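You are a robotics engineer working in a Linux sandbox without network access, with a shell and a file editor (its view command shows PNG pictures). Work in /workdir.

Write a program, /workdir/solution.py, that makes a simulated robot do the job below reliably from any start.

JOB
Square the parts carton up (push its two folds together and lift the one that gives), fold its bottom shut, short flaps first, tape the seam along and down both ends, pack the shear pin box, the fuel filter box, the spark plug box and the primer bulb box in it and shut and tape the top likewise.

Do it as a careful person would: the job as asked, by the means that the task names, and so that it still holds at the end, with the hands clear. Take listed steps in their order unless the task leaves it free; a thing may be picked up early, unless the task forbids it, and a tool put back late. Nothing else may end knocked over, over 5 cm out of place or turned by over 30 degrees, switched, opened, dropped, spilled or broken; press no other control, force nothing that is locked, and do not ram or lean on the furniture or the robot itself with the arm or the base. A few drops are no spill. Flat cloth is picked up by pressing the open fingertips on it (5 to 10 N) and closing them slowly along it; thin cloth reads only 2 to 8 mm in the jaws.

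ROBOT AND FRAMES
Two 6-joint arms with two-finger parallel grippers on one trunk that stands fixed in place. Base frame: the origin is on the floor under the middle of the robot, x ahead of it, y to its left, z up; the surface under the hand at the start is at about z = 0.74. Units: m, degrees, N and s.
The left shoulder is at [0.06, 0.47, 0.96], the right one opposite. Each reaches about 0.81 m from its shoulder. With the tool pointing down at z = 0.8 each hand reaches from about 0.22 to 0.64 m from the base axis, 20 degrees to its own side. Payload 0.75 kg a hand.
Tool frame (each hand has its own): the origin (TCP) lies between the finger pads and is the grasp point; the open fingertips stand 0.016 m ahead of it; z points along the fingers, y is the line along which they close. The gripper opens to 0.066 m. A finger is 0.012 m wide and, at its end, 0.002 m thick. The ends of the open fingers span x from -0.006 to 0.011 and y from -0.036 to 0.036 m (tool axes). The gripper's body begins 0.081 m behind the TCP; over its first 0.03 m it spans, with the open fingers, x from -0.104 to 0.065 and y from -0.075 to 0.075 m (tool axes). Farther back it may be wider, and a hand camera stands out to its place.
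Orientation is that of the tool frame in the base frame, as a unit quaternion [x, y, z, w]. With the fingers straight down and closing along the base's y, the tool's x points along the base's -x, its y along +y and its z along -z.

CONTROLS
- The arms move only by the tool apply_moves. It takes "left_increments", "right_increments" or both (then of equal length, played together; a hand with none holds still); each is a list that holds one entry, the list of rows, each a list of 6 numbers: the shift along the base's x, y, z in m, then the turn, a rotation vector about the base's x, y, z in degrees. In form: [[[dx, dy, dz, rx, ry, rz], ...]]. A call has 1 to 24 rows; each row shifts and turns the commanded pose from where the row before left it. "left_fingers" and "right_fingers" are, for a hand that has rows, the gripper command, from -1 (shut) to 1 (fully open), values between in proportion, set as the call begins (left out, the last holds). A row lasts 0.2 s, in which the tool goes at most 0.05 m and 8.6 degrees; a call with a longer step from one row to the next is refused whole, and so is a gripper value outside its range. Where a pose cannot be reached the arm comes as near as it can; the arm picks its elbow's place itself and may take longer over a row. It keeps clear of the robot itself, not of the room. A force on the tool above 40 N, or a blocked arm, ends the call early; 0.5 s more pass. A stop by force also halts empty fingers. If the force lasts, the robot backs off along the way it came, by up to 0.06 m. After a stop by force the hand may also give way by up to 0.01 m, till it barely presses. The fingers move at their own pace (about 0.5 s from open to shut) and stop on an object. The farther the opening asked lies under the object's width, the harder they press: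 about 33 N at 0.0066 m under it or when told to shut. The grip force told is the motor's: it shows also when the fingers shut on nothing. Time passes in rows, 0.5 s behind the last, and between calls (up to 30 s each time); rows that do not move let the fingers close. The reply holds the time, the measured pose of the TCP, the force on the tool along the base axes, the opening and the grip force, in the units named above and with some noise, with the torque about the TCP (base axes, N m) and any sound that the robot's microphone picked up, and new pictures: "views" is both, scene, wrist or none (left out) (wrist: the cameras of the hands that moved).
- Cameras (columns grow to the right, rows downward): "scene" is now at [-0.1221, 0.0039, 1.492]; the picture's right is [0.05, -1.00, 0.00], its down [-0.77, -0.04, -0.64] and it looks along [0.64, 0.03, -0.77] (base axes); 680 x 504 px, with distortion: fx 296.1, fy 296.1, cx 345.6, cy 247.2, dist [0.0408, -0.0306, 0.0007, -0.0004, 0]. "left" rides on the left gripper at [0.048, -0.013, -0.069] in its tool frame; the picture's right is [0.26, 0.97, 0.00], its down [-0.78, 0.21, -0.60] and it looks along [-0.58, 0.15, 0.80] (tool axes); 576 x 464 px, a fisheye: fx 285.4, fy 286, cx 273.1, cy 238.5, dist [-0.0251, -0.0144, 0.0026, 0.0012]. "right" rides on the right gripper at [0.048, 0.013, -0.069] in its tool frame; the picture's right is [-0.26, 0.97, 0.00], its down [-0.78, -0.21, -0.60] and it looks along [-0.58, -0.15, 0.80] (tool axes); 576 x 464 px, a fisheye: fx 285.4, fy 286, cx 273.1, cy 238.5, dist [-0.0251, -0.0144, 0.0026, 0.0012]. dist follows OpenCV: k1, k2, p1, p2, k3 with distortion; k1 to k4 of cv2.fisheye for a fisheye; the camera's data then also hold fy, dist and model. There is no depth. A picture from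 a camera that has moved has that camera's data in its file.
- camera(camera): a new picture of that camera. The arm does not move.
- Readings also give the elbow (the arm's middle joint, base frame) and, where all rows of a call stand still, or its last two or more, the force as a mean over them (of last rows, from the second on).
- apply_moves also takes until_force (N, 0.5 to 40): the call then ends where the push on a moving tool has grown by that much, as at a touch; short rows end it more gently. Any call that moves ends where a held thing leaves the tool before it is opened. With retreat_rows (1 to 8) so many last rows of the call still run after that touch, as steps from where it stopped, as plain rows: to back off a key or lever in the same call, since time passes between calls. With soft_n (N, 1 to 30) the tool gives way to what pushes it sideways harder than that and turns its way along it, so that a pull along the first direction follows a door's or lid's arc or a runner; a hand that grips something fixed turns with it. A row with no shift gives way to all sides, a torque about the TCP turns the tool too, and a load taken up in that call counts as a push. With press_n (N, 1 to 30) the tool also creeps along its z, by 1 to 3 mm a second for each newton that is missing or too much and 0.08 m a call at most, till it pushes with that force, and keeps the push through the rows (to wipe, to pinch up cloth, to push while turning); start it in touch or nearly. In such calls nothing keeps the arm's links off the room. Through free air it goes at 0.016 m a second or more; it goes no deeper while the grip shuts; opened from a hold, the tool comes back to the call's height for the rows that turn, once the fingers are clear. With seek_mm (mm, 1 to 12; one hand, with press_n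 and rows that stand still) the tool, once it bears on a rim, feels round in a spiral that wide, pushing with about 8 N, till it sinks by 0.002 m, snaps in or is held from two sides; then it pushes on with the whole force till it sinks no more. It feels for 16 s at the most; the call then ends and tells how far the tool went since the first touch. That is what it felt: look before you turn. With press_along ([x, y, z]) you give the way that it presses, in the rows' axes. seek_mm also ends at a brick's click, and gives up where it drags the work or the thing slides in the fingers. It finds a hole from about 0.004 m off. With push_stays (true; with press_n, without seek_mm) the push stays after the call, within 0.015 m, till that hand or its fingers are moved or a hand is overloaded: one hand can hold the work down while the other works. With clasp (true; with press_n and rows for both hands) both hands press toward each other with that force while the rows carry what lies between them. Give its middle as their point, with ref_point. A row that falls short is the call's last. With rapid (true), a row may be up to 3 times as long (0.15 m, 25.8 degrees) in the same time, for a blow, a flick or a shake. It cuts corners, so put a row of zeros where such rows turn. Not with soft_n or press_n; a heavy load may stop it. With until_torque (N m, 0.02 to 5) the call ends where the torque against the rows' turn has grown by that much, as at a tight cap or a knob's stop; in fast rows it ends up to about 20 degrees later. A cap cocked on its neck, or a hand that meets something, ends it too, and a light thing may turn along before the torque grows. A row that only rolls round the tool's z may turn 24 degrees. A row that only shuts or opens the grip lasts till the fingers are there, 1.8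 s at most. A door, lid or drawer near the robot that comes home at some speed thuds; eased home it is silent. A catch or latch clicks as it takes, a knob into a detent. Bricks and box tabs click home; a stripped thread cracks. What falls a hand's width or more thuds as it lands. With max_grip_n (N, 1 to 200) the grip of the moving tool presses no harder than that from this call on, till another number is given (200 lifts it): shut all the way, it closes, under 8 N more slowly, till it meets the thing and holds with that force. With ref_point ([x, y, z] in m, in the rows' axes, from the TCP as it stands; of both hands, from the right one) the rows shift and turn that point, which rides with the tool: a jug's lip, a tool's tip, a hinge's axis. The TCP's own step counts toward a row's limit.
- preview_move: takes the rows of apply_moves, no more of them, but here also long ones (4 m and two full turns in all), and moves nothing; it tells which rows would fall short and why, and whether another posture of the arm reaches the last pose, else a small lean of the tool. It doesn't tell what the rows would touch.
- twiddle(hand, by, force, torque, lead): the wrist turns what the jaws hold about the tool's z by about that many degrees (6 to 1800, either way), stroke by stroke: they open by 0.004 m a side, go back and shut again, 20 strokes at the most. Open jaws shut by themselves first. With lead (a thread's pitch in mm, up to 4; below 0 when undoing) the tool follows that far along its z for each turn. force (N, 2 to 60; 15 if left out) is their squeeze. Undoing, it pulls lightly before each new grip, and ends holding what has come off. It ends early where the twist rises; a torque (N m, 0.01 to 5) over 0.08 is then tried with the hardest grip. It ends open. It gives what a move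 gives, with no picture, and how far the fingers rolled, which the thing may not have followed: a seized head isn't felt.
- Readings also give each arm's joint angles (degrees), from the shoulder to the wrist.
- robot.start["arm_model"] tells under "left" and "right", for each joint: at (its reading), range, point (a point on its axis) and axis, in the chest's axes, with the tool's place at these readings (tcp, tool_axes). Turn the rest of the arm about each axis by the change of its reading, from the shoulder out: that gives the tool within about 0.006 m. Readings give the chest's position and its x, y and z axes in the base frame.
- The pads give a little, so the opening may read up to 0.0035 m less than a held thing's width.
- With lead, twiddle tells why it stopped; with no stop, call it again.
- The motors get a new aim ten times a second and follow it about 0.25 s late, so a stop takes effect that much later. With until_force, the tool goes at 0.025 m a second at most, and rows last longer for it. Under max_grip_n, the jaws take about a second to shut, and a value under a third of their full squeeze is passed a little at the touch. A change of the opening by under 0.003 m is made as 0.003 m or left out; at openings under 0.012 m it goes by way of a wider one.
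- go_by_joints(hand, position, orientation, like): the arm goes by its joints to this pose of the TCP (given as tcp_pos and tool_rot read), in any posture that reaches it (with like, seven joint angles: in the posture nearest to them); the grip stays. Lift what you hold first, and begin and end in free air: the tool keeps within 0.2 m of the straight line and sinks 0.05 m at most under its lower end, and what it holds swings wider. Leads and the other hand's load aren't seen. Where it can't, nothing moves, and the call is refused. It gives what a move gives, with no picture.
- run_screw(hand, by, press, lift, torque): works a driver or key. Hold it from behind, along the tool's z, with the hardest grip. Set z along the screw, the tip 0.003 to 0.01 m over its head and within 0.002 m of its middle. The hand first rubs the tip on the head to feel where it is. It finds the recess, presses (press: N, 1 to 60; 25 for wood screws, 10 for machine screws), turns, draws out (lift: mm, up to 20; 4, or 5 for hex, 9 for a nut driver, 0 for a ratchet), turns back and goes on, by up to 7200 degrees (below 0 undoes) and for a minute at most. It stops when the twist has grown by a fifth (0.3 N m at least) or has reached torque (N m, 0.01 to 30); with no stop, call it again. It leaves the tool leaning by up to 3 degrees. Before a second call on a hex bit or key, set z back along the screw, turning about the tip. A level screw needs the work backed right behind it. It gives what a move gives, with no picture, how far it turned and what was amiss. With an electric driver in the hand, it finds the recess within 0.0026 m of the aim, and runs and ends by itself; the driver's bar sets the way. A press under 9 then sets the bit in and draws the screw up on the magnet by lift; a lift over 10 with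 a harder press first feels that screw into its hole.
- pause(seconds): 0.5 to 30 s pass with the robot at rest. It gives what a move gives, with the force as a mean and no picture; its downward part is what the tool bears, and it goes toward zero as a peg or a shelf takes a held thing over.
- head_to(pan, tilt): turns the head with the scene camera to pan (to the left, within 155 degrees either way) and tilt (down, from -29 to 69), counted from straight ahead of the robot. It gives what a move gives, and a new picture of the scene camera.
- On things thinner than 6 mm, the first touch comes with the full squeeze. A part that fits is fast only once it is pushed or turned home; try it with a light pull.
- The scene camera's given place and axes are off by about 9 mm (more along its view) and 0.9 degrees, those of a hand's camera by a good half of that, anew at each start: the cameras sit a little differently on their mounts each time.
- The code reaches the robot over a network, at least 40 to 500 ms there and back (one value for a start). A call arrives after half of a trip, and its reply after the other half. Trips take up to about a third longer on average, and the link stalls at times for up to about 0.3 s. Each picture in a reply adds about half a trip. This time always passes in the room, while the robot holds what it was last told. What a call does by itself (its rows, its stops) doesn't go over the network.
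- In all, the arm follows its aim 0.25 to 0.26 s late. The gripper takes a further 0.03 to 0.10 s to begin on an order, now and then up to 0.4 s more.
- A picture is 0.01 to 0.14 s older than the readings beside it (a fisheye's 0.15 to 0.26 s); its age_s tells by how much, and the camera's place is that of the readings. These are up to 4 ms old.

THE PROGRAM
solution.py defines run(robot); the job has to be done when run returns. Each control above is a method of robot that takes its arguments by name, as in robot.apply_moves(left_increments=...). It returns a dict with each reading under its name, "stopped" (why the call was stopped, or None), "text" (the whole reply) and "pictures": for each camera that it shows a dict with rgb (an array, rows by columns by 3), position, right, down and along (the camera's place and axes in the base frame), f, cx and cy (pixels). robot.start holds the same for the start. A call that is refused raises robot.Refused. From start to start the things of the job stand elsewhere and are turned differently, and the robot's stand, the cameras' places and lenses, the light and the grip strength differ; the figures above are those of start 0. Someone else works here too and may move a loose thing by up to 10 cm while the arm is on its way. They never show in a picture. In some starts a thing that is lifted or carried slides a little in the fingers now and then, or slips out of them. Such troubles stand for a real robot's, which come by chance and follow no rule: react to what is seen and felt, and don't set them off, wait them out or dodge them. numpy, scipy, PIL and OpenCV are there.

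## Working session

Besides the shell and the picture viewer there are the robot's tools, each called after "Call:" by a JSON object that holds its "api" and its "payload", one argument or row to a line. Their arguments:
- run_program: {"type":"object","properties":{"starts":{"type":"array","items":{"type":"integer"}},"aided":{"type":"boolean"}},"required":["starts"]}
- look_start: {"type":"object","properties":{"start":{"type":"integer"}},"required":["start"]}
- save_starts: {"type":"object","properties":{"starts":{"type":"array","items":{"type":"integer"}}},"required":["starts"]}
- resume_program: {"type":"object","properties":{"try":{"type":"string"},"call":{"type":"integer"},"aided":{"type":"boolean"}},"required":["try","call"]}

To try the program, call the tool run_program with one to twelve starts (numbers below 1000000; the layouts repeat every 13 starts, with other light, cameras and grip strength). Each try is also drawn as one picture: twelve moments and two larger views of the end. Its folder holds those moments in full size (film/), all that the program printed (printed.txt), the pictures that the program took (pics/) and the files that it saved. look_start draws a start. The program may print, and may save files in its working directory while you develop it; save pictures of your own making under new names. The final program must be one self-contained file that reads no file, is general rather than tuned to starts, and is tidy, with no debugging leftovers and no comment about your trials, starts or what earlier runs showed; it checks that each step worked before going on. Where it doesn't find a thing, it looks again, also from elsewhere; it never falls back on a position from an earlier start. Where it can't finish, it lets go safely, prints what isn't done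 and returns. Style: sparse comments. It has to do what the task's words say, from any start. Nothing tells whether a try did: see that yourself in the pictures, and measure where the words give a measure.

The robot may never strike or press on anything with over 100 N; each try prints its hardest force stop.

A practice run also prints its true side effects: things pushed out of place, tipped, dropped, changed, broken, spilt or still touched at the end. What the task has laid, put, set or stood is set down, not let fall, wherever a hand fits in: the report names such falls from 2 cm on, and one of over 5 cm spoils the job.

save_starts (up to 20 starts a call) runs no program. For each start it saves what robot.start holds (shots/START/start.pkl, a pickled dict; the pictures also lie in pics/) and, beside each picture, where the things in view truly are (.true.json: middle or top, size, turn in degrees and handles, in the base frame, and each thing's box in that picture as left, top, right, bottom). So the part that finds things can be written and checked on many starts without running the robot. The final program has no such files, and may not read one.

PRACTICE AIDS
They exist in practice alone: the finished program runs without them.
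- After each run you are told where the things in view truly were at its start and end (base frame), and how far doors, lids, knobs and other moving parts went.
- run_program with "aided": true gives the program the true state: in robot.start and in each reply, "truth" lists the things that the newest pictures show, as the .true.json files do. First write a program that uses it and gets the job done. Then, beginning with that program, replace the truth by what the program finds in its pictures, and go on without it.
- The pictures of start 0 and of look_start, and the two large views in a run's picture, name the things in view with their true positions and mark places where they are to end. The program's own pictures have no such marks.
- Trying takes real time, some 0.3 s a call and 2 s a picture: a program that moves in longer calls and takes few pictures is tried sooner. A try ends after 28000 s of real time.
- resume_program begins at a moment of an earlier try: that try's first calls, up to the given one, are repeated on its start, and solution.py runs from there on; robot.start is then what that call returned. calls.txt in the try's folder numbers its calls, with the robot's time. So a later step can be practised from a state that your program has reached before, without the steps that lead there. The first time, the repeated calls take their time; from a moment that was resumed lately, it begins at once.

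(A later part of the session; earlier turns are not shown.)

```bash
cd /workdir && sed -n 1330,1780p solution.py
```

```text
        start, h = self.scene.carton, 'right'
        first, last = wrap(vec(start.yaw, yaw) + 135, 180) - 135

        def pose(t, up):
            a, m, _ = rot(Z, first + t * (last - first)).T
            centre = start.top + t * vec(x - start.x, y - start.y, 0)
            return centre + .072 * m + (FLAP - .014 + up) * Z, aim(heading(-a), 40)

        self.travel({'left': HOME, h: pose(0, .06)}, fingers={h: .5}, hold=0)
        self.move(h, *pose(0, 0))
        self.settle(h)
        self.pinch(h)
        self.follow({h: [pose(t, .012) for t in np.linspace(0, 1, 13)]}, hold=0)
        self.move(h, *pose(1, 0), step=.006)
        self.let_go(h)
        self.move(h, *pose(1, .06), hold=0)
        self.carton_is(x=x, y=y, yaw=yaw)

    def on_lid(self, aside, force=0, up=0, back=.04):
        """The left hand's fingertips on the lid: on the seam one to each flap, else both beside the tape."""
        carton = self.scene.carton
        a, m, _ = carton.R.T
        return touch(carton.top - back * a + aside * m + (.006 + up) * Z, aim(heading(-m) + 35 * (aside == 0), 55), TIP, -force * Z)

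    def fold_long(self):
        """Fold the long flaps down, each while the other hand steadies the carton; the left stays and holds both."""
        carton = self.scene.carton
        a, m, _ = carton.R.T
        R = {'left': aim(heading(-m), 55), 'right': aim(heading(m), 45)}

        def pose(h, angle, radius, off=0, force=0):
            out = SIDE[h] * m
            along, face = cosd(angle) * Z - sind(angle) * out, cosd(angle) * out + sind(angle) * Z
            return touch(carton.top + .072 * out + radius * along + (.003 + off) * face, R[h], TIP, -force * face)

        def fold(h):
            return [pose(h, t, .048, 0, min(1.5 + t / 10, 4)) for t in range(0, 76, 15)] + [pose(h, 90, .048, .004, 11)]

        self.travel({h: pose(h, 0, .09, .11) for h in HANDS}, fingers=OPEN, hold=0)
        self.both(lambda h, radius: pose(h, 0, radius, .08), [.022])
        self.settle(*HANDS)
        self.both(lambda h, off: pose(h, 0, .03, off), [.025], step=.007, hold=0)
        self.follow({'left': [pose('left', 0, .032, 0, 3 * cosd(t)) for t in (90, 45, *range(15, 91, 15))],
                     'right': [pose('right', 0, .048, .012), *fold('right')]}, step=.007)
        self.follow({'left': [pose('left', 0, .04, .008), *fold('left')]}, step=.007)
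        self.expect(all((self.spot(h, TIP) - carton.top) @ m * SIDE[h] < .04 for h in HANDS), 'a long flap jams')
        self.carton_is(left=90, right=90)
        self.follow({'left': [self.on_lid(.024, 0, .01, 0), self.on_lid(.02, 0, .012), self.on_lid(0, 0, .012)]}, step=.008)
        self.settle('left', within=.002)
        self.move('left', *self.on_lid(0, 12), step=.006)
        self.follow({'right': [pose('right', 90, .048, .03), pose('right', 0, .1, .1)]}, hold=0)

    def gun_pose(self, roller, G, force=FREE[:3]):
        return touch(roller, G @ GUN_GRIP, (ROLLER - GRIP) @ GUN_GRIP, force)

    def gun_on_its_nose(self, gun, t, up):
        """The gun with its roller end on the table, from lying (0) to hanging (1) under the hand."""
        G = turn(t * turn_of(gun_frame(150, -105) @ gun.R.T)) @ gun.R
        roller = gun.c + gun.R @ GRIP + G @ (ROLLER - GRIP)
        nose = .0125 * norm(G[2, :2]) + .029 * abs(G[2, 2])
        return self.gun_pose(vec(*roller[:2], self.scene.z + nose + up), G)

    def holds_gun(self, grip=GRIP, R=GUN_GRIP, weight=4):
        self.held['right'] = placed(GUN, -grip @ R, R.T)
        self.arm['right'].load = weight, (.022 * X - grip) @ R

    def gun_below(self):
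        return self.scene.gun

    def grip_gun(self, p, R):
        h = 'right'
        self.travel({h: (p + HOVER * Z, R)}, fingers={h: 1}, hold=0)
        self.scene.handled = 'tape gun'
        self.move(h, p + .035 * Z)
        self.gun_below()
        self.settle(h)
        self.move(h, p, step=.01)
        self.move(h, grip=-1, hold=4, max_grip_n=200)
        self.expect(.016 < self.width(h) < .032, 'the fingers missed the tape gun')

    def release_gun(self, gun):
        h = 'right'
        self.let_go(h, to=1)
        self.holds_nothing(h)
        self.shift(h, .07 * Z, hold=0)
        self.scene.gun, self.scene.handled = gun, None

    def drag_gun(self, to, R):
        """Slide the gun over the table by the end of its handle."""
        gun = self.scene.gun
        self.grip_gun(gun.c + gun.R @ HANDLE_END, gun.R @ R)
        self.holds_gun(HANDLE_END, R, 0)
        self.move('right', to.c + to.R @ HANDLE_END, to.R @ R, step=.012, spin=3)
        self.settle('right', within=.004)
        self.release_gun(to)

    def turn_gun_over(self, half_turn, back, steep=62):
        """Raise the end of the handle till the gun has swung in line with the fingers, roll it, and let it down again."""
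        gun = self.scene.gun

        def pose(slope, roll, up=0):
            end = HANDLE_END + .29 * vec(1 - cosd(slope), 0, sind(slope)) - back * min(slope / 40, 1) * X
            t = slope / steep
            return gun.c + gun.R @ end + (up - .016 * t) * Z, gun.R @ aim(0, 10 + t * (80 - steep), roll)

        slopes = np.linspace(0, steep, 7)
        self.grip_gun(*pose(0, 0))
        self.follow({'right': [pose(slope, 0) for slope in slopes]}, hold=0)
        self.follow({'right': [pose(steep, roll, .045) for roll in np.linspace(0, half_turn, 4)]}, hold=0)
        self.follow({'right': [pose(slope, half_turn) for slope in slopes[::-1]]}, step=.012)
        self.release_gun(replace(gun, flipped=not gun.flipped))

    def take_gun(self):
        gun, h = self.scene.gun, 'right'
        self.grip_gun(*self.gun_on_its_nose(gun, 0, 0)[:2])
        self.holds_gun(weight=2)
        self.follow({h: [self.gun_on_its_nose(gun, t, .002) for t in np.linspace(0, 1, 16)]}, hold=0)
        self.holds_gun()
        self.move(h, *self.gun_on_its_nose(gun, 1, .1))
        self.expect(self.width(h) > .016, 'the tape gun has left the hand')

    def lay_gun(self, gun):
        h = 'right'
        self.travel({h: self.gun_on_its_nose(gun, 1, .1)}, hold=0)
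        self.move(h, *self.gun_on_its_nose(gun, 1, .014))
        self.holds_gun(weight=2)
        self.follow({h: [self.gun_on_its_nose(gun, t, .008 * min(4 * t, 1)) for t in np.linspace(1, 0, 16)]}, hold=0)
        self.arm[h].load = Arm.load
        self.move(h, *self.gun_on_its_nose(gun, 0, 0))
        self.release_gun(gun)

    def tape(self, low=-150, start=-.046, depth=-.064, cut=-.052):
        """Roll the tape up the far wall, along the seam and down the near wall, feeling for each face, and cut it.

        Returns whether it went from wall to wall in one piece."""
        carton, h, r = self.scene.carton, 'right', .0125
        a, top, end = carton.R[:, 0], carton.top + .002 * Z, LONG + r
        lid = twist = 0

        def roller():
            return rot(Z, -twist) @ (ROLLER - GRIP) @ GUN_GRIP

        def pose(s, z, pitch, along=0, up=0):
            return touch(top + s * a + (z + lid) * Z, gun_frame(heading(-a), pitch) @ GUN_GRIP, roller(), along * a + up * Z)

        def where():
            return ((self.spot(h, roller()) - top) @ carton.R)[::2]

        def roll(*stops):
            """Returns where the roller has got to, along the seam and in height."""
            self.follow({h: [pose(*stop) for stop in stops]}, step=.006, spin=3)
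            self.expect(self.width(h) > .016, 'the tape gun has left the hand')
            return where()

        def along_lid(s, pitch, drag=-2):
            got, height = roll((s, r, pitch, drag, -8))
            self.expect(abs(got - s) < .016 and abs(height - r) < .02, 'the roller is caught')
            return height - r

        def meet_wall(s, z, pitch, way):
            """Inward till the roller bears firmly, and farther while the tape is not heard.

            On the way the gun may twist by 9 degrees, which pries the jaws open."""
            nonlocal twist
            heard, lowest, met, firm, free, enough = self.listen(), np.inf, None, 0, 8, False
            while free and not enough:
                got, height = roll((s, z, pitch, 2.5 * way))
                if height - lowest > .005 or (s - got) * way > (.011 if heard('rip') else .013):
                    break
                more = np.clip((self.width(h) - shut - .0002) / .00016, abs(twist), 9) - abs(twist)
                twist += way * more
                lost, lowest = abs(where()[0] - got), min(lowest, height)
                if not met and (more and free < 8 or heard('rip') and way < 0):
                    met = s, got
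                elif met:
                    firm = 0 if more else firm + 1
                free -= not met
                enough = firm >= (2 if heard('rip') or abs(twist) > 8.9 else 4)
                s += way * (.004 * (not enough) - lost)
            return s, *(met or (s, got))

        self.move('left', *self.on_lid(0, 15))
        self.travel({h: pose(end + .02, .02, -100)}, hold=0)
        self.move(h, *pose(end + .014, start, -100))
        self.settle(h)
        shut = self.width(h)
        s, touching, got = meet_wall(end, start, -100, -1)
        roll((s, start + .004, -100, -3, 1.5), (s, -.03, -100, -3, 1.5))
        on_the_way = self.listen()
        roll((s, 0, -100, -3, 1.5))
        twist = 0
        roll((touching, .004, -100, -3, 1.5))
        for landing in np.clip(got - .021, .08, .096) - vec(0, .009):
            lid = 0
            roll((landing + .004, .024, -100, -2, 1), (landing, .022, -100))
            for _ in range(2):
                lid = along_lid(landing, -100, -1)
            heard = self.listen()
            roll((landing - .018, r, -100, -2, -8))
            if self.width(h) < shut + .0005:  # else the roller has slid back over the edge
                break
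            roll((landing - .004, .024, -100))
        for drag in (-2, 0):
            lid = along_lid(.035, -90, drag)
        self.expect(heard('rip'), 'the tape does not take')
        self.follow({'left': [self.on_lid(0), self.on_lid(0, 0, .015), self.on_lid(.048, 0, .015),
                              self.on_lid(.048), self.on_lid(.048, 18)]}, step=.008)
        for s in (-.02, -.075):
            lid = along_lid(s, -90)
        roll((-.078, r, -110, 0, -7), (-.078, r - .003, low, 0, -8))
        for s in -end - vec(.005, .013, .021):
            height = roll((s, r - .003, low, -1, -8), (s, -.01, low))[1]
            if height < lid:
                break
        edge, lid = lid, lid - np.clip(height - lid + .007, 0, .008)
        heard = self.listen()
        s = meet_wall(s + .006, -.01, low, 1)[0]
        for _ in range(2):
            if not heard('rip') and self.width(h) < shut + .0034:  # twisted farther, the blade would cut
                s, lid = s + .004, lid + .003
                roll((s, -.01, low, 3))
        whole = not on_the_way('snap')
        self.expect(roll((s, -.02, low, 3, -1), (s + .002, -.032, low, 3, -1))[1] < edge - .018, 'the roller is caught')
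        roll((s + .004, depth, low, 3, -1))
        heard = self.listen()
        for pitch in range(low, -107, 6):
            if not heard('snap'):
                roll((s + .002, cut, pitch, 3))
        twist = 0
        roll((s - .016, -.042, -125), (s - .04, -.042, -120), (s - .04, .04, -115))
        return whole

    def leave_lid(self):
        self.follow({'left': [self.on_lid(.048, 0, .06), self.on_lid(.14, 0, .12)]}, hold=0)

    def clasp(self, x, y, yaw, flip=False, skew=0):
        """Carry the carton between the fingertips of both hands, or turn it over on the way.

        Skew hands reach farther: they leave out that share of the carton's turn and touch with one finger each."""
        start, half = self.scene.carton, WIDE
        tip = EDGE + .033 * np.sign(skew * start.yaw) * Y

        def pose(h, t, force=0, up=0, gap=0, lean=0):
            turned, angle = start.yaw + t * wrap(yaw - start.yaw), 180 * t * flip
            Q = rot(Z, turned)
            T, out = Q @ rot(Y, -angle), SIDE[h] * Q[:, 1]
            height = .104 * sind(angle) + max(.118 * cosd(angle), -.05 * cosd(angle)) if flip else start.c[2] - start.table + .005
            centre = vec(start.x + t * (x - start.x), start.y + t * (y - start.y), start.table + height + up)
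            R = T @ aim(-90 * SIDE[h], 90 + 14 * t, 180) if flip else aim(turned * (1 - skew) - 90 * SIDE[h], 80)
            return touch(centre + .01 * T[:, 2] + (half + gap) * out, rot(np.cross(out, Z), lean) @ R, tip, -force * out)

        self.travel({h: solve(h, pose(h, 0, 0, .12, .085, 35), *(pose(h, t / 6) for t in range(7))) for h in HANDS},
                    fingers=OPEN, hold=0)
        self.follow({h: [pose(h, 0, 0, .01, .08, 30), pose(h, 0, 0, 0, .012)] for h in HANDS})
        self.settle(*HANDS)
        self.both(lambda h, force: pose(h, 0, force), [0, 11], step=.006)
        half = norm(self.spot('left', tip) - self.spot('right', tip)) / 2
        self.expect(abs(half - WIDE) < .015, 'the hands missed the carton')
        self.both(lambda h, t: pose(h, t, 11, .018 if flip else .012), np.linspace(0, 1, 33 if flip else 4),
                  step=.02 if flip else .01, hold=0)
        self.both(lambda h, t: pose(h, t, 11, 0, 0, 6 * flip), [1], step=.005)
        self.follow({h: [pose(h, 1, 0, 0, .003, 6 * flip), pose(h, 1, 0, .01, .08, 30), pose(h, 1, 0, .14, .085, 35)]
                     for h in HANDS}, step=.015, hold=0)
        self.carton_is(x=x, y=y, yaw=yaw)
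        if flip:
            self.carton_is(stance='sitting', short=0, left=0, right=0)

    def splay(self, end=105):
        """Bend the long flaps outward, out of the hands' way."""
        carton = self.scene.carton
        m = carton.R[:, 1]

        def pose(h, angle, radius=.05, off=0):
            out = SIDE[h] * m
            along, face = cosd(angle) * Z + sind(angle) * out, sind(angle) * Z - cosd(angle) * out
            R = aim(heading(-out), 10, 90)
            return touch(carton.top + .072 * out + radius * along + (.003 + off) * face, R,
                         TIP - .034 * np.sign(R[:, 1] @ out) * Y)

        self.travel({h: pose(h, 0, .11, .015) for h in HANDS}, fingers=OPEN, hold=0)
        self.both(lambda h, off: pose(h, 0, .05, off), [.012])
        self.settle(*HANDS)
        self.both(pose, [*range(0, 91, 15), end], step=.008, hold=3)
        self.both(pose, [90, 70, 55], step=.008, hold=0)
        self.both(lambda h, off: pose(h, 55, .09, off), [.07], hold=0)
        self.carton_is(left=-50, right=-50)


# ---------------------------------------------------------------- planning


class Rehearsal(Motions):
    """Goes through motions without the robot, noting where they pass and how they strain the arms."""

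    def __init__(self, scene):
        self.scene, self.arm, self.held = copy(scene), {h: Arm(h) for h in HANDS}, {h: GUN[:0] for h in HANDS}
        self.scene.boxes = dict(scene.boxes)
        self.passed, self.heard, self.strain, self.put_back = [], [], {}, {}
        for h in HANDS:
            self.arm[h].q = HOME

    def note(self, what, strain):
        self.strain[what] = max(self.strain.get(what, 0), strain)

    def cost(self):
        return sum(s * s for s in self.strain.values())

    def low(self, height):
        balls = np.concatenate(self.passed)
        return balls[balls[:, 2] - balls[:, 3] < self.scene.z + height]

    def passes(self, balls):
        self.passed.append(balls)
        self.note('leaflet', short_of(.025, gaps(self.scene.leaflet, balls).min()))
        for block in self.scene.loose():
            self.note('things', short_of(.006, gaps(block, balls).min()) / 2)
        self.note('platform', short_of(.02, gaps(PLATFORM, balls).min()))

    def carton_is(self, **changes):
        super().carton_is(**changes)
        carton = self.scene.carton
        panels = carton.panels()
        points = np.concatenate([panels, (panels + np.roll(panels, 1, 1)) / 2]).reshape(-1, 3)
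        self.passes(np.c_[points, np.zeros(len(points))])
        self.note('edge', short_of(.03, self.scene.inland(carton.c) - .055))

    def play(self, tracks, *_, **__):
        for h, track in tracks.items():
            arm, q = self.arm[h], np.array(track)[:, :6]
            bodies = np.array([self.body(h, stop) for stop in q])
            self.passes(bodies.reshape(-1, 4))
            self.note('table', short_of(.006, gaps(self.scene.table, bodies[:, -len(GRIPPER) - 4:]).min()))
            self.note('limits', short_of(8, min(map(margin, q))) + 3 * short_of(3, min(map(margin, q))))
            self.note('stretch', short_of(24, q[:, 2].min() - BEND))
            self.note('wrist', max(np.abs(np.diff(q[:, 3], prepend=arm.q[3])).max() - 40, 0) / 20)
            if arm.load[0]:
                torque = max(weight_torques(h, s)[1] + arm.load[0] * norm((forward(h, s)[0] - shoulder(h))[:2]) for s in q)
                self.note('load', max(torque - 10.3, 0))
                self.note('wrist', 2 * short_of(18, np.abs(q[:, 4]).min()))
            arm.q = q[-1]

    def travel(self, poses, **_):
        for h, to in poses.items():
            self.arm[h].q = self.angles(h, to)
        self.play({h: [self.arm[h].q] for h in poses})

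    def anchor(self, hand, q):
        self.arm[hand].q = q

    def trace(self, paths, *_):
        return super().trace(paths, .05, 15)

    def pose(self, hand):
        return self.goal(hand)

    def width(self, hand):
        return 0

    def expect(self, *_):
        pass

    def settle(self, *_, **__):
        pass


def rehearse(scene, act, *args):
    trial = Rehearsal(scene)
    try:
        act(trial, *args)
    except Failed:
        trial.note('reach', 30)
    return trial


def best(scene, act, options, least=100):
    """Of (price, arguments) the arguments that are cheapest, counting the strain of acting on them."""
    chosen = None
    for price, args in sorted(options, key=lambda option: option[0]):
        if price >= least:
            break
        cost = price + rehearse(scene, act, *args).cost()
        if cost < least:
            least, chosen = cost, args
    return chosen


def places(x, y, yaw, *spans, price=0, more=()):
    """Places round a preferred one, priced by their distance from it."""
    shifts = np.array(list(product(*(range(-n, n + 1) for n in spans))))
    return [(price + .012 * k @ k, (*vec(x, y, yaw) + k * (.015, .02, 8), *more)) for k in shifts]


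def apart(points, most=8):
    """The first few of some points that lie apart from each other."""
    for _ in range(most):
        if len(points):
            yield points[0]
            points = points[norm(points - points[0]) > .04]


def setting_up(trial, x, y, yaw, upright):
    trial.carton_is(stance='lying', alpha=0, x=x, y=y, yaw=yaw)
    fingertips = vec(x, y, 0) + np.array(list(product((-.195, .195), (-.036, .036), [0]))) @ rot(Z, yaw).T
    trial.note('overhang', min(short_of(.012, trial.scene.inland(fingertips).min()), 1.2))
    trial.square()
    trial.stand(*upright[:2])


def folding(trial, x, y, yaw, seal):
    trial.carton_is(stance='standing', alpha=38, x=x, y=y, yaw=yaw)
    trial.shear(x, y, yaw)
    trial.fold_short()
    trial.turn_by_flap(*seal)


def sealing(trial, x, y, yaw):
    for stance in ('sitting', 'standing'):
        trial.carton_is(stance=stance, alpha=90, x=x, y=y, yaw=yaw)
        if stance == 'sitting':
            trial.clasp(x, y, yaw)
            trial.fold_short()
        trial.fold_long()
        trial.holds_gun()
        trial.tape()
        trial.holds_nothing('right')


def lifting(trial, gun):
    trial.scene.gun = gun
    trial.take_gun()
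    trial.lay_gun(gun)


def next_drag(scene, to):
    """The longest stroke that drags the gun toward a place."""
    gun = scene.gun
    ways = [(2 * (1 - t) + tilt / 200 + abs(skew) / 20,
             (replace(gun.turned(t * wrap(to.yaw - gun.yaw)), c=gun.c + t * (to.c - gun.c)), aim(skew, tilt)))
            for t in (1, .75, .5, .25) for tilt in range(0, 61, 10) for skew in (0, -8, 8)]
    chosen = best(scene, Motions.drag_gun, ways, 5)
    if not chosen:
        raise Failed('the tape gun is out of reach')
    return chosen


def taking(trial, *grip):
    inhand = trial.take_box(*grip)
    if trial.scene.carton.alpha:
        trial.note('carton', short_of(.03, gaps(trial.scene.carton.bounds(), np.concatenate(trial.passed)).min() + .02))
    return inhand
```

```bash
cd /workdir && sed -n 1780,2256p solution.py
```

```text
def shifting(trial, hand, name, box, R, to):
    trial.put_box(hand, name, taking(trial, hand, name, box, R), to, .05)


# where each box is let go, clear of the short flaps' sweep: along the seam, across it, and the height of its bottom
SLOTS = {'shear pin box': (-.033, .029, .008), 'fuel filter box': (.024, .024, .008),
         'spark plug box': (.014, .019, .044), 'primer bulb box': (-.03, -.037, .014)}


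def slot(carton, packer, name, half):
    """The box as it lies in the carton, and the tool's orientation for setting it there."""
    along, across, bottom = SLOTS[name]
    a, m, _ = carton.R.T
    aside, away = -SIDE[packer['primer bulb box']] * across * m, -SIDE[packer[name]] * m
    box = Block(vec(carton.x, carton.y, carton.table + bottom + half[2]) + along * a + aside, rot(Z, heading(away)), half)
    lean = -np.sign(along) * np.clip((abs(along) - .016) / .0014, 0, 9)
    return box, rot(m, lean) @ aim(heading(away), 10 * (aside @ away > 0 and bottom < .02))


def headroom(carton, box):
    return carton.top[2] + .014 - box.c[2] + box.half[2]


def over_slot(carton, box, p, R):
    """From the pose that sets a box in the carton, the pose clear of the flaps where the hand waits."""
    return p + (headroom(carton, box) + .07) * Z, rot(R[:, 1], -20) @ R


def packing(trial, x, y, yaw, packer):
    trial.carton_is(stance='sitting', alpha=90, x=x, y=y, yaw=yaw)
    trial.splay()
    for name, hand in packer.items():
        box, R = slot(trial.scene.carton, packer, name, vec(*BOXES[name][1]) / 2)
        p = trial.grasp(box, R)[0]
        trial.travel({hand: over_slot(trial.scene.carton, box, p, R)})
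        trial.follow({hand: [(p + headroom(trial.scene.carton, box) * Z, R), (p, R)]})


class Plan:
    """Where on the table each part of the job is done, and where the gun and the boxes wait meanwhile."""

    def __init__(self, scene):
        self.bare = copy(scene)
        self.bare.boxes, self.bare.gun = {}, None
        self.seal = self.choose(sealing, places(.41, -.09, -14, 3, 6, 3))
        self.fold = self.choose(folding, places(.39, 0, -90, 3, 6, 2, more=[self.seal]))[:3]
        self.flat = self.choose(setting_up, places(.435, -.03, -90, 4, 6, 4, more=[self.fold]))[:3]
        rows = ('shear pin box', 'primer bulb box'), ('fuel filter box', 'spark plug box')
        nearer = [HANDS[int(sum(scene.boxes[name].c[1] for name in row) < 0)] for row in rows]
        for hands in (nearer, ['left'] * 2, ['right'] * 2):
            self.packer = {name: hand for row, hand in zip(rows, hands) for name in row}
            self.pack = self.choose(packing, places(.385, 0, 0, 3, 6, 3, more=[self.packer]))[:3]
            self.sweep(scene)
            trial = copy(scene)
            trial.boxes = {}
            for name in BOXES:
                spots = self.spots(trial, name, scene.boxes[name].c)
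                if len(spots):
                    trial.boxes[name] = Block(spots[0], np.eye(3), scene.boxes[name].half)
            if len(trial.boxes) == len(BOXES):
                return
        raise Failed('there is no room to lay the boxes aside')

    def choose(self, act, options):
        chosen = best(self.bare, act, options)
        if not chosen:
            raise Failed(f'no place on the table does for the {act.__name__}')
        return chosen

    def sweep(self, scene):
        flat, gun, trial = scene.carton, scene.gun, Rehearsal(self.bare)
        for t in np.linspace(0, 1, 13):
            trial.carton_is(x=flat.x + t * (self.flat[0] - flat.x), y=flat.y + t * (self.flat[1] - flat.y),
                            yaw=flat.yaw + t * wrap(self.flat[2] - flat.yaw))
        setting_up(trial, *self.flat, self.fold)
        folding(trial, *self.fold, self.seal)
        trial.clasp(*self.pack, flip=True)
        trial.splay()
        trial.clasp(*self.seal)
        sealing(trial, *self.seal)
        low, options = trial.low(.08), []
        for dx, dy, aside in product(np.arange(-.3, .1, .02), np.arange(-.2, .11, .02), (30, 40, 55)):
            c = gun.c + vec(dx, dy, 0)
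            self.bare.gun = rest = Gun(c, rot(Z, heading(c - shoulder('right')) - aside), gun.half)
            if scene.inland(c + np.array([ROLL, GRIP + .04 * X]) @ rest.R.T).min() > .025:
                crowded = short_of(.015, min(gaps(part, low).min() for part in self.bare.loose()))
                options.append((3 * np.hypot(dx, dy) + aside / 200 + 2 * crowded ** 2, (rest,)))
        self.bare.gun = None
        self.rest, = self.choose(lifting, options)
        trial.scene.gun = gun
        for to in (self.rest, gun):
            while not trial.scene.gun.near(to, .01, 5):
                trial.drag_gun(*next_drag(trial.scene, to))
        lifting(trial, self.rest)
        self.swept, self.strain = trial.low(.046), trial.strain
        self.open_carton = Carton('sitting', scene.z, *self.pack, left=-50, right=-50)

    def spots(self, scene, name, near):
        """Where a box may wait, the near and roomy places first."""
        points = scene.level(.015)[::4, ::4].reshape(-1, 3)
        points = points[norm(points - shoulder(self.packer[name])) < .65]
        room = self.parking(scene, name, points)
        return points[room > 0][np.argsort((norm(points - near) - 10 * np.minimum(room, .025))[room > 0])]

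    def parking(self, scene, name, points):
        """How much room a box has at each point, to wait there till it is packed; under zero is too little."""
        away = norm((points - shoulder(self.packer[name]))[:, :2])
        room = [(norm(points[:, None, :2] - self.swept[:, :2]) - self.swept[:, 3]).min(1) - .055,
                scene.inland(points) - .04, PLATFORM.distance(points) - .085, .575 - away, away - .23, .74 - np.abs(points[:, 1]),
                self.open_carton.bounds().distance(points) - .11, scene.leaflet.distance(points) - .085,
                (scene.leaflet.c - points) @ scene.leaflet.R[:, 0] + .08]
        room += [2 * (block.distance(points) - .065) for block in scene.loose(name)]
        return np.min(room, 0)

    def shift(self, scene, name):
        """How to move a box to a place to wait, or with the other hand to where its packer reaches it; it ends lying flat."""
        box, packer = scene.boxes[name], self.packer[name]
        grips = [(tilt / 200 + abs(lean) / 25 + (.5 + 9 * box.upright) * (b.half[1] > b.half[0]), b,
                  rot(b.R[:, 0], lean) @ aim(b.yaw, tilt))
                 for b in box.quarters() if b.half[1] < .028 for tilt in range(0, 61, 15) for lean in (0, -15, 15, -25, 25)]
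        points = scene.level(.015)[::6, ::6].reshape(-1, 3)
        room = [block.distance(points) for block in (scene.leaflet, *scene.loose())] + [np.abs(scene.off_flat(points))]
        points = points[(np.min(room, 0) > .05) & (scene.inland(points) > .04) & (points[:, 0] > .3)]
        between = points[np.argsort(np.max([norm(points - shoulder(h)) for h in HANDS], 0))]
        moves = (packer, self.spots(scene, name, box.c)), (HANDS[packer == 'left'], between), (packer, between)
        for least, (hand, spots) in product((3, 12), moves):
            costs = [price + rehearse(scene, taking, hand, name, b, R).cost() for price, b, R in grips]
            ways = [(costs[i] + .05 * k + abs(twist) / 100, (hand, name, *grips[i][1:], to.tipped(tip)))
                    for i in np.argsort(costs)[:5] for k, p in enumerate(apart(spots)) for twist in (0, -40, 40)
                    for to in [scene.resting(*p[:2], heading(p - shoulder(hand)) + twist, grips[i][1].half)]
                    for tip in ((-50, 50) if box.upright else (0,))]
            chosen = best(scene, shifting, ways, least)
            if chosen:
                return chosen
        raise Failed(f'the {name} is out of reach')


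# ---------------------------------------------------------------- the job


class Job(Motions):
    """The steps in their order, each looked at before and after, and tried again where it has not worked."""
    plan = gun_place = last_seen = doubted = None

    def steps(self):
        return [('finding the things', self.get_ready),
                *((f'laying the {name} aside', self.park, name) for name in BOXES),
                ('laying the tape gun ready', lambda: self.bring_gun(self.plan.rest, .018, 6)),
                ('drawing the flat carton up', self.line_up),
                ('squaring the carton', self.open_up),
                ('standing the carton up', self.stand_up),
                ('making the carton stay square', self.true_up),
                ('folding the short bottom flaps', self.shut_short),
                ('turning the carton for taping', self.turn_round),
                ('shutting and taping the bottom', self.seal),
                ('turning the carton over', lambda: self.carry(self.plan.pack)),
                ('spreading the top flaps', self.spread),
                *((f'packing the {name}', self.pack, name) for name in BOXES),
                ('moving the carton for taping', lambda: self.carry(self.plan.seal)),
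                ('folding the short top flaps', self.shut_short),
                ('shutting and taping the top', self.seal),
                ('putting the tape gun back', lambda: self.bring_gun(self.gun_place, .028, 14)),
                ('taking the hands away', self.go_home, *HANDS)]

    def persist(self, act, done, tries=3, hands=HANDS):
        for _ in range(tries):
            trouble = 'it does not come out right'
            try:
                act()
            except Failed as failure:
                trouble = str(failure)
                self.withdraw(*hands)
            if done():
                return
            print('not yet:', trouble)
        raise Failed(trouble)

    def ensure(self, done, act, tries=3, hands=HANDS):
        if not done():
            self.persist(act, done, tries, hands)

    def rise(self, h):
        """Straight up out of whatever the hand is in; then the controller's aim is taken up anew."""
        arm = self.arm[h]
        for _ in range(3):
            p, R = self.goal(h)
            up = p + np.clip(self.scene.z + .3 + .1 * (h == 'right' and self.scene.handled == 'tape gun') - p[2], .02, .2) * Z
            try:
                if margin(inverse(h, up, R, arm.q)) > 0:
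                    self.move(h, up)
                else:
                    self.play(self.between({h: arm.q}, {h: arm.q - vec(0, 18, 0, 0, 0, 0)}))
                return self.anchor(h, arm.q)
            except Failed:
                pass

    def withdraw(self, *hands):
        """After a mishap: get clear, and put back what is still held."""
        self.call('pause', seconds=1.5)
        with suppress(Stopped):
            self.play({h: [self.joints(h)] for h in hands}, hold=3)
        for h in hands[::-1]:
            put_back = self.put_back.get(h)
            if put_back and len(self.held[h]) and self.width(h) > .012:
                try:
                    put_back()
                    continue
                except Failed:
                    pass
            self.holds_nothing(h)
            with suppress(Stopped):
                self.let_go(h, to=opening(self.width(h) + .03))
            self.rise(h)
        self.scene.handled = None

    def pick_box(self, hand, name, box, R):
        inhand = self.take_box(hand, name, box, R)

        def put_back():
            self.rise(hand)
            self.lay_box(hand, name, inhand, self.scene.boxes[name])

        self.put_back[hand] = put_back
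        return inhand

    def lay_box(self, hand, name, inhand, to):
        p, R = self.holding(inhand, to)
        self.travel({hand: (p + HOVER * Z, R)}, hold=0)
        self.put_box(hand, name, self.see_held(hand, name, inhand), to, .05)

    def search(self, find, what, near, views=None, hands=HANDS):
        """Look for a thing where it is expected, then from other sides, then all over the table."""
        def look_at(target, dip=50):
            views = self.watch(target, hands, dip)
            return find(views) if views else None

        found = views and find(views) or look_at(near) or look_at(near, 70)
        for x, y in product((.38, .58), (-.35, 0, .35)):
            if not found:
                glimpse = look_at(vec(x, y, self.scene.z))
                found = glimpse and look_at(glimpse.c)
        self.expect(found, f'the {what} is not found')
        return found

    def see_box(self, name, views=None):
        was = self.scene.boxes.get(name)
        near = was.c if was else vec(.45, 0, self.scene.z)
        self.scene.boxes[name] = self.search(lambda views: self.scene.find_box(name, views), name, near, views, self.facing(near))
        return self.scene.boxes[name]

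    def see_held(self, hand, name, inhand):
        view, = self.look(hand)
        p, R = view.tool
        x, _, z = inhand.R.T * (1, 0, 1)  # the jaws set the box square
        seen = self.scene.find_held(name, view, Block(p + R @ inhand.c, R @ frame(z, x), inhand.half))
        if not seen:
            return inhand
        return replace(inhand, c=inhand.c + ((seen.c - p) @ R - inhand.c) * (1, 0, .5))

    def facing(self, point):
        return [h for h in HANDS if SIDE[h] * point[1] > -.15]

    def see_gun(self, views=None):
        near = self.scene.gun or self.plan and self.plan.rest
        self.scene.gun = self.search(self.scene.find_gun, 'tape gun', near.c if near else vec(.45, -.35, self.scene.z),
                                     views, ['right'])
        return self.scene.gun

    def unmoved(self, what, was, seen, *within):
        """A thing as a close look shows it. If that fails twice where it is found from afar, the far look counts."""
        doubted, self.doubted = self.doubted, None
        if seen and seen.near(was, *within):
            return seen
        if doubted and norm(doubted.c - was.c) < .005:
            return was
        self.doubted = was
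        raise Failed(f'the {what} has been moved')

    def gun_below(self):
        gun = self.scene.gun
        seen = self.scene.fit_gun(self.look('right'), (*gun.c[:2], gun.yaw), gun.flipped)
        return self.unmoved('tape gun', gun, seen, .008, 4)

    def see_carton(self, *free, hands=HANDS):
        """The carton as it should be now, or else as it was when last seen."""
        def find(views):
            carton, share = self.scene.fit_carton(views, self.scene.carton, *free)
            guesses = [(carton,), (self.last_seen,), (replace(carton, left=30, right=30), 'left', 'right')]
            for guess in guesses[:2 + (carton.stance != 'lying')]:
                if share < .93:
                    carton, share = max((carton, share), self.scene.fit_carton(views, *guess, *free), key=lambda f: f[1])
            self.views = views
            return carton if share > .88 else None

        self.scene.carton = self.last_seen = self.search(find, 'carton', self.scene.carton.c, None, hands)
        return self.scene.carton

    def is_taped(self):
        self.carton_is(left=90, right=90)
        carton = self.see_carton()
        a, lid = carton.R[:, 0], carton.top + .004 * Z
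        for out in (a, -a):
            self.views += self.face(lid + LONG * out - .03 * Z, out)
        ends = [self.scene.tape_on(self.views, lid + LONG * out - .01 * Z, -Z, out, .026).mean() for out in (a, -a)]
        return min(ends) > .8 and self.scene.tape_on(self.views, lid - .088 * a, a, Z, .176).mean() > .9

    def get_ready(self):
        try:
            self.take_stock(survey(self, 0))
        except Failed as failure:
            print('not yet:', failure)
            self.take_stock(survey(self, .03))

    def take_stock(self, views):
        calibration, points = calibrate(views)
        for h, (offset, mount) in zip(HANDS, calibration):
            arm = self.arm[h]
            arm.offset, arm.mount, arm.q = offset, mount, arm.q + offset - arm.offset
        scene = self.scene = Scene(views, points)
        scene.carton = self.search(scene.find_flat, 'flat carton', vec(.4, 0, scene.z), views)
        scene.z, self.last_seen = scene.carton.table, scene.carton
        self.gun_place = self.see_gun(views)
        for name in BOXES:
            self.see_box(name, views)
        self.plan = Plan(scene)

    def box_below(self, hand, name):
        was, seen = self.scene.boxes[name], self.scene.find_box(name, self.look(hand))
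        if seen:
            alike = [b for b in seen.quarters() if (b.half[0] > b.half[1]) == (was.half[0] > was.half[1])]
            seen = self.scene.boxes[name] = max(alike, key=lambda b: b.R[:, 0] @ was.R[:, 0])
        self.scene.boxes[name] = self.unmoved(name, was, seen, .015, 15)
        return self.scene.boxes[name]

    def packing_grip(self, name, carton):
        hand, box = self.plan.packer[name], self.scene.boxes[name]
        to, R = slot(carton, self.plan.packer, name, box.half)
        grips = [(0, (hand, name, b, b.R @ to.R.T @ R)) for b in (box, box.turned(180)) if not box.upright]
        return best(self.scene, taking, grips, .5)

    def park(self, name):
        """Lay a box where it is out of the way and can be taken as it is to lie in the carton."""
        def parked():
            box = self.see_box(name)
            return self.plan.parking(self.scene, name, box.c[None])[0] > -.006 and self.packing_grip(name, self.plan.open_carton)

        def shift():
            hand, _, box, R, to = self.plan.shift(self.scene, name)
            self.lay_box(hand, name, self.pick_box(hand, name, box, R), to)

        self.ensure(parked, shift, 5)

    def bring_gun(self, to, *within):
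        def bring():
            gun, rest = self.scene.gun, self.plan.rest
            if gun.flipped and gun.near(rest, .03, 12):
                ways = [(back, (roll, back)) for roll in (-180, 180) for back in (0, .05, .1, .15)]
                self.turn_gun_over(*(best(self.scene, Motions.turn_gun_over, ways) or ways[0][1]))
            else:
                self.drag_gun(*next_drag(self.scene, rest if gun.flipped else to))

        self.ensure(lambda: self.see_gun().near(to, *within) and not self.scene.gun.flipped, bring, 6, ['right'])

    def line_up(self):
        x, y, yaw = self.plan.flat

        def stroke():
            flat = self.scene.carton
            twist = np.clip(wrap(yaw - flat.yaw), -60, 60)
            ways = [(0, (HANDS, x, y, flat.yaw + twist)), (1, (HANDS, x, y, flat.yaw))]
            ways += [(2, ([h], (x + flat.x) / 2, (y + flat.y) / 2, flat.yaw)) for h in HANDS]
            chosen = best(self.scene, Motions.slide, ways)
            self.expect(chosen, 'the flat carton is out of reach')
            self.slide(*chosen)

        self.ensure(lambda: self.see_carton().near(self.plan.flat), stroke, 8)

    def open_up(self):
        def square():
            if self.scene.carton.alpha < 10:
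                self.line_up()
            self.square(next(heights))

        heights = iter((.003, .0045, .0015, .0035, .002))  # the fold gives only if it is pushed at its crease
        self.persist(square, lambda: self.see_carton('alpha').alpha > 35, 5)

    def stand_up(self):
        self.persist(lambda: self.stand(*self.plan.fold[:2]), lambda: self.see_carton('alpha').stance == 'standing')

    def true_up(self):
        self.persist(lambda: self.shear(*self.plan.fold), lambda: self.see_carton('alpha').alpha > 82)
        self.carton_is(alpha=90)

    def shut_short(self):
        self.persist(self.fold_short, lambda: self.see_carton('short', 'left', 'right').short > 50)

    def turn_round(self):
        self.persist(lambda: self.turn_by_flap(*self.plan.seal), lambda: self.see_carton('left', 'right').near(self.plan.seal))

    def seal(self):
        def lay_down():
            self.rise('right')
            self.lay_gun(self.plan.rest)

        def take_gun():
            self.move('left', *self.on_lid(0, 12))
            self.bring_gun(self.plan.rest, .03, 12)
            self.put_back['right'] = lay_down
            self.take_gun()

        def shut_and_tape():
            nonlocal whole
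            if not self.scene.carton.near(self.plan.seal, .025, 10):
                with suppress(Failed):
                    self.carry(self.plan.seal, self.scene.carton.stance)
            self.fold_long()
            was, carton = self.scene.carton, self.see_carton(hands=['right'])
            self.expect(carton.near((was.x, was.y, was.yaw), .03, 12) and min(carton.left, carton.right) > 70, 'the long flaps are not shut')
            self.persist(take_gun, lambda: len(self.held['right']), 4, ['right'])
            whole |= self.tape()
            self.lay_gun(self.plan.rest)
            self.leave_lid()

        whole = False
        self.persist(shut_and_tape, lambda: self.is_taped() and whole, 5)

    def carry(self, place, stance='sitting'):
        def clasp():
            ways = [(0, (*place, self.scene.carton.stance != stance))]
            if not self.scene.carton.near(place):
                ways += [(10 + skew, (*place, False, skew)) for skew in (0, .4, .8)]
            self.clasp(*(best(self.scene, Motions.clasp, ways) or ways[0][1]))

        self.persist(clasp, lambda: self.see_carton('left', 'right').near(place) and self.scene.carton.stance == stance, 4)

    def spread(self):
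        self.persist(self.splay, lambda: max(self.see_carton('left', 'right').left, self.scene.carton.right) < -25)

    def pack(self, name):
        hand = self.plan.packer[name]

        def put_in():
            carton = self.scene.carton
            self.see_box(name)
            if not self.packing_grip(name, carton):
                self.park(name)
            inhand = self.pick_box(*self.packing_grip(name, carton))
            to = slot(carton, self.plan.packer, name, inhand.half)[0]
            self.shift(hand, .04 * Z, hold=0)
            self.travel({hand: over_slot(carton, to, *self.holding(inhand, to))})
            self.put_box(hand, name, self.see_held(hand, name, inhand), to, headroom(carton, to))

        def is_in():
            to = slot(self.scene.carton, self.plan.packer, name, self.scene.boxes[name].half)[0]
            views = self.watch(self.scene.carton.c, [hand], 74, .3)
            self.see_carton('left', 'right')
            return self.scene.is_packed(name, views + self.views, to)

        self.persist(put_in, is_in)
        del self.scene.boxes[name]


def run(robot):
    job = Job(robot)
    steps = job.steps()
    for k, (what, act, *args) in enumerate(steps):
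        try:
            act(*args)
        except Exception as trouble:
            print(f'stopped while {what}: {trouble}')
            print('not done:', '; '.join(step[0] for step in steps[k:]))
            with suppress(Exception):
                job.withdraw(*HANDS)
            return
    print('the carton is packed, shut and taped')
```

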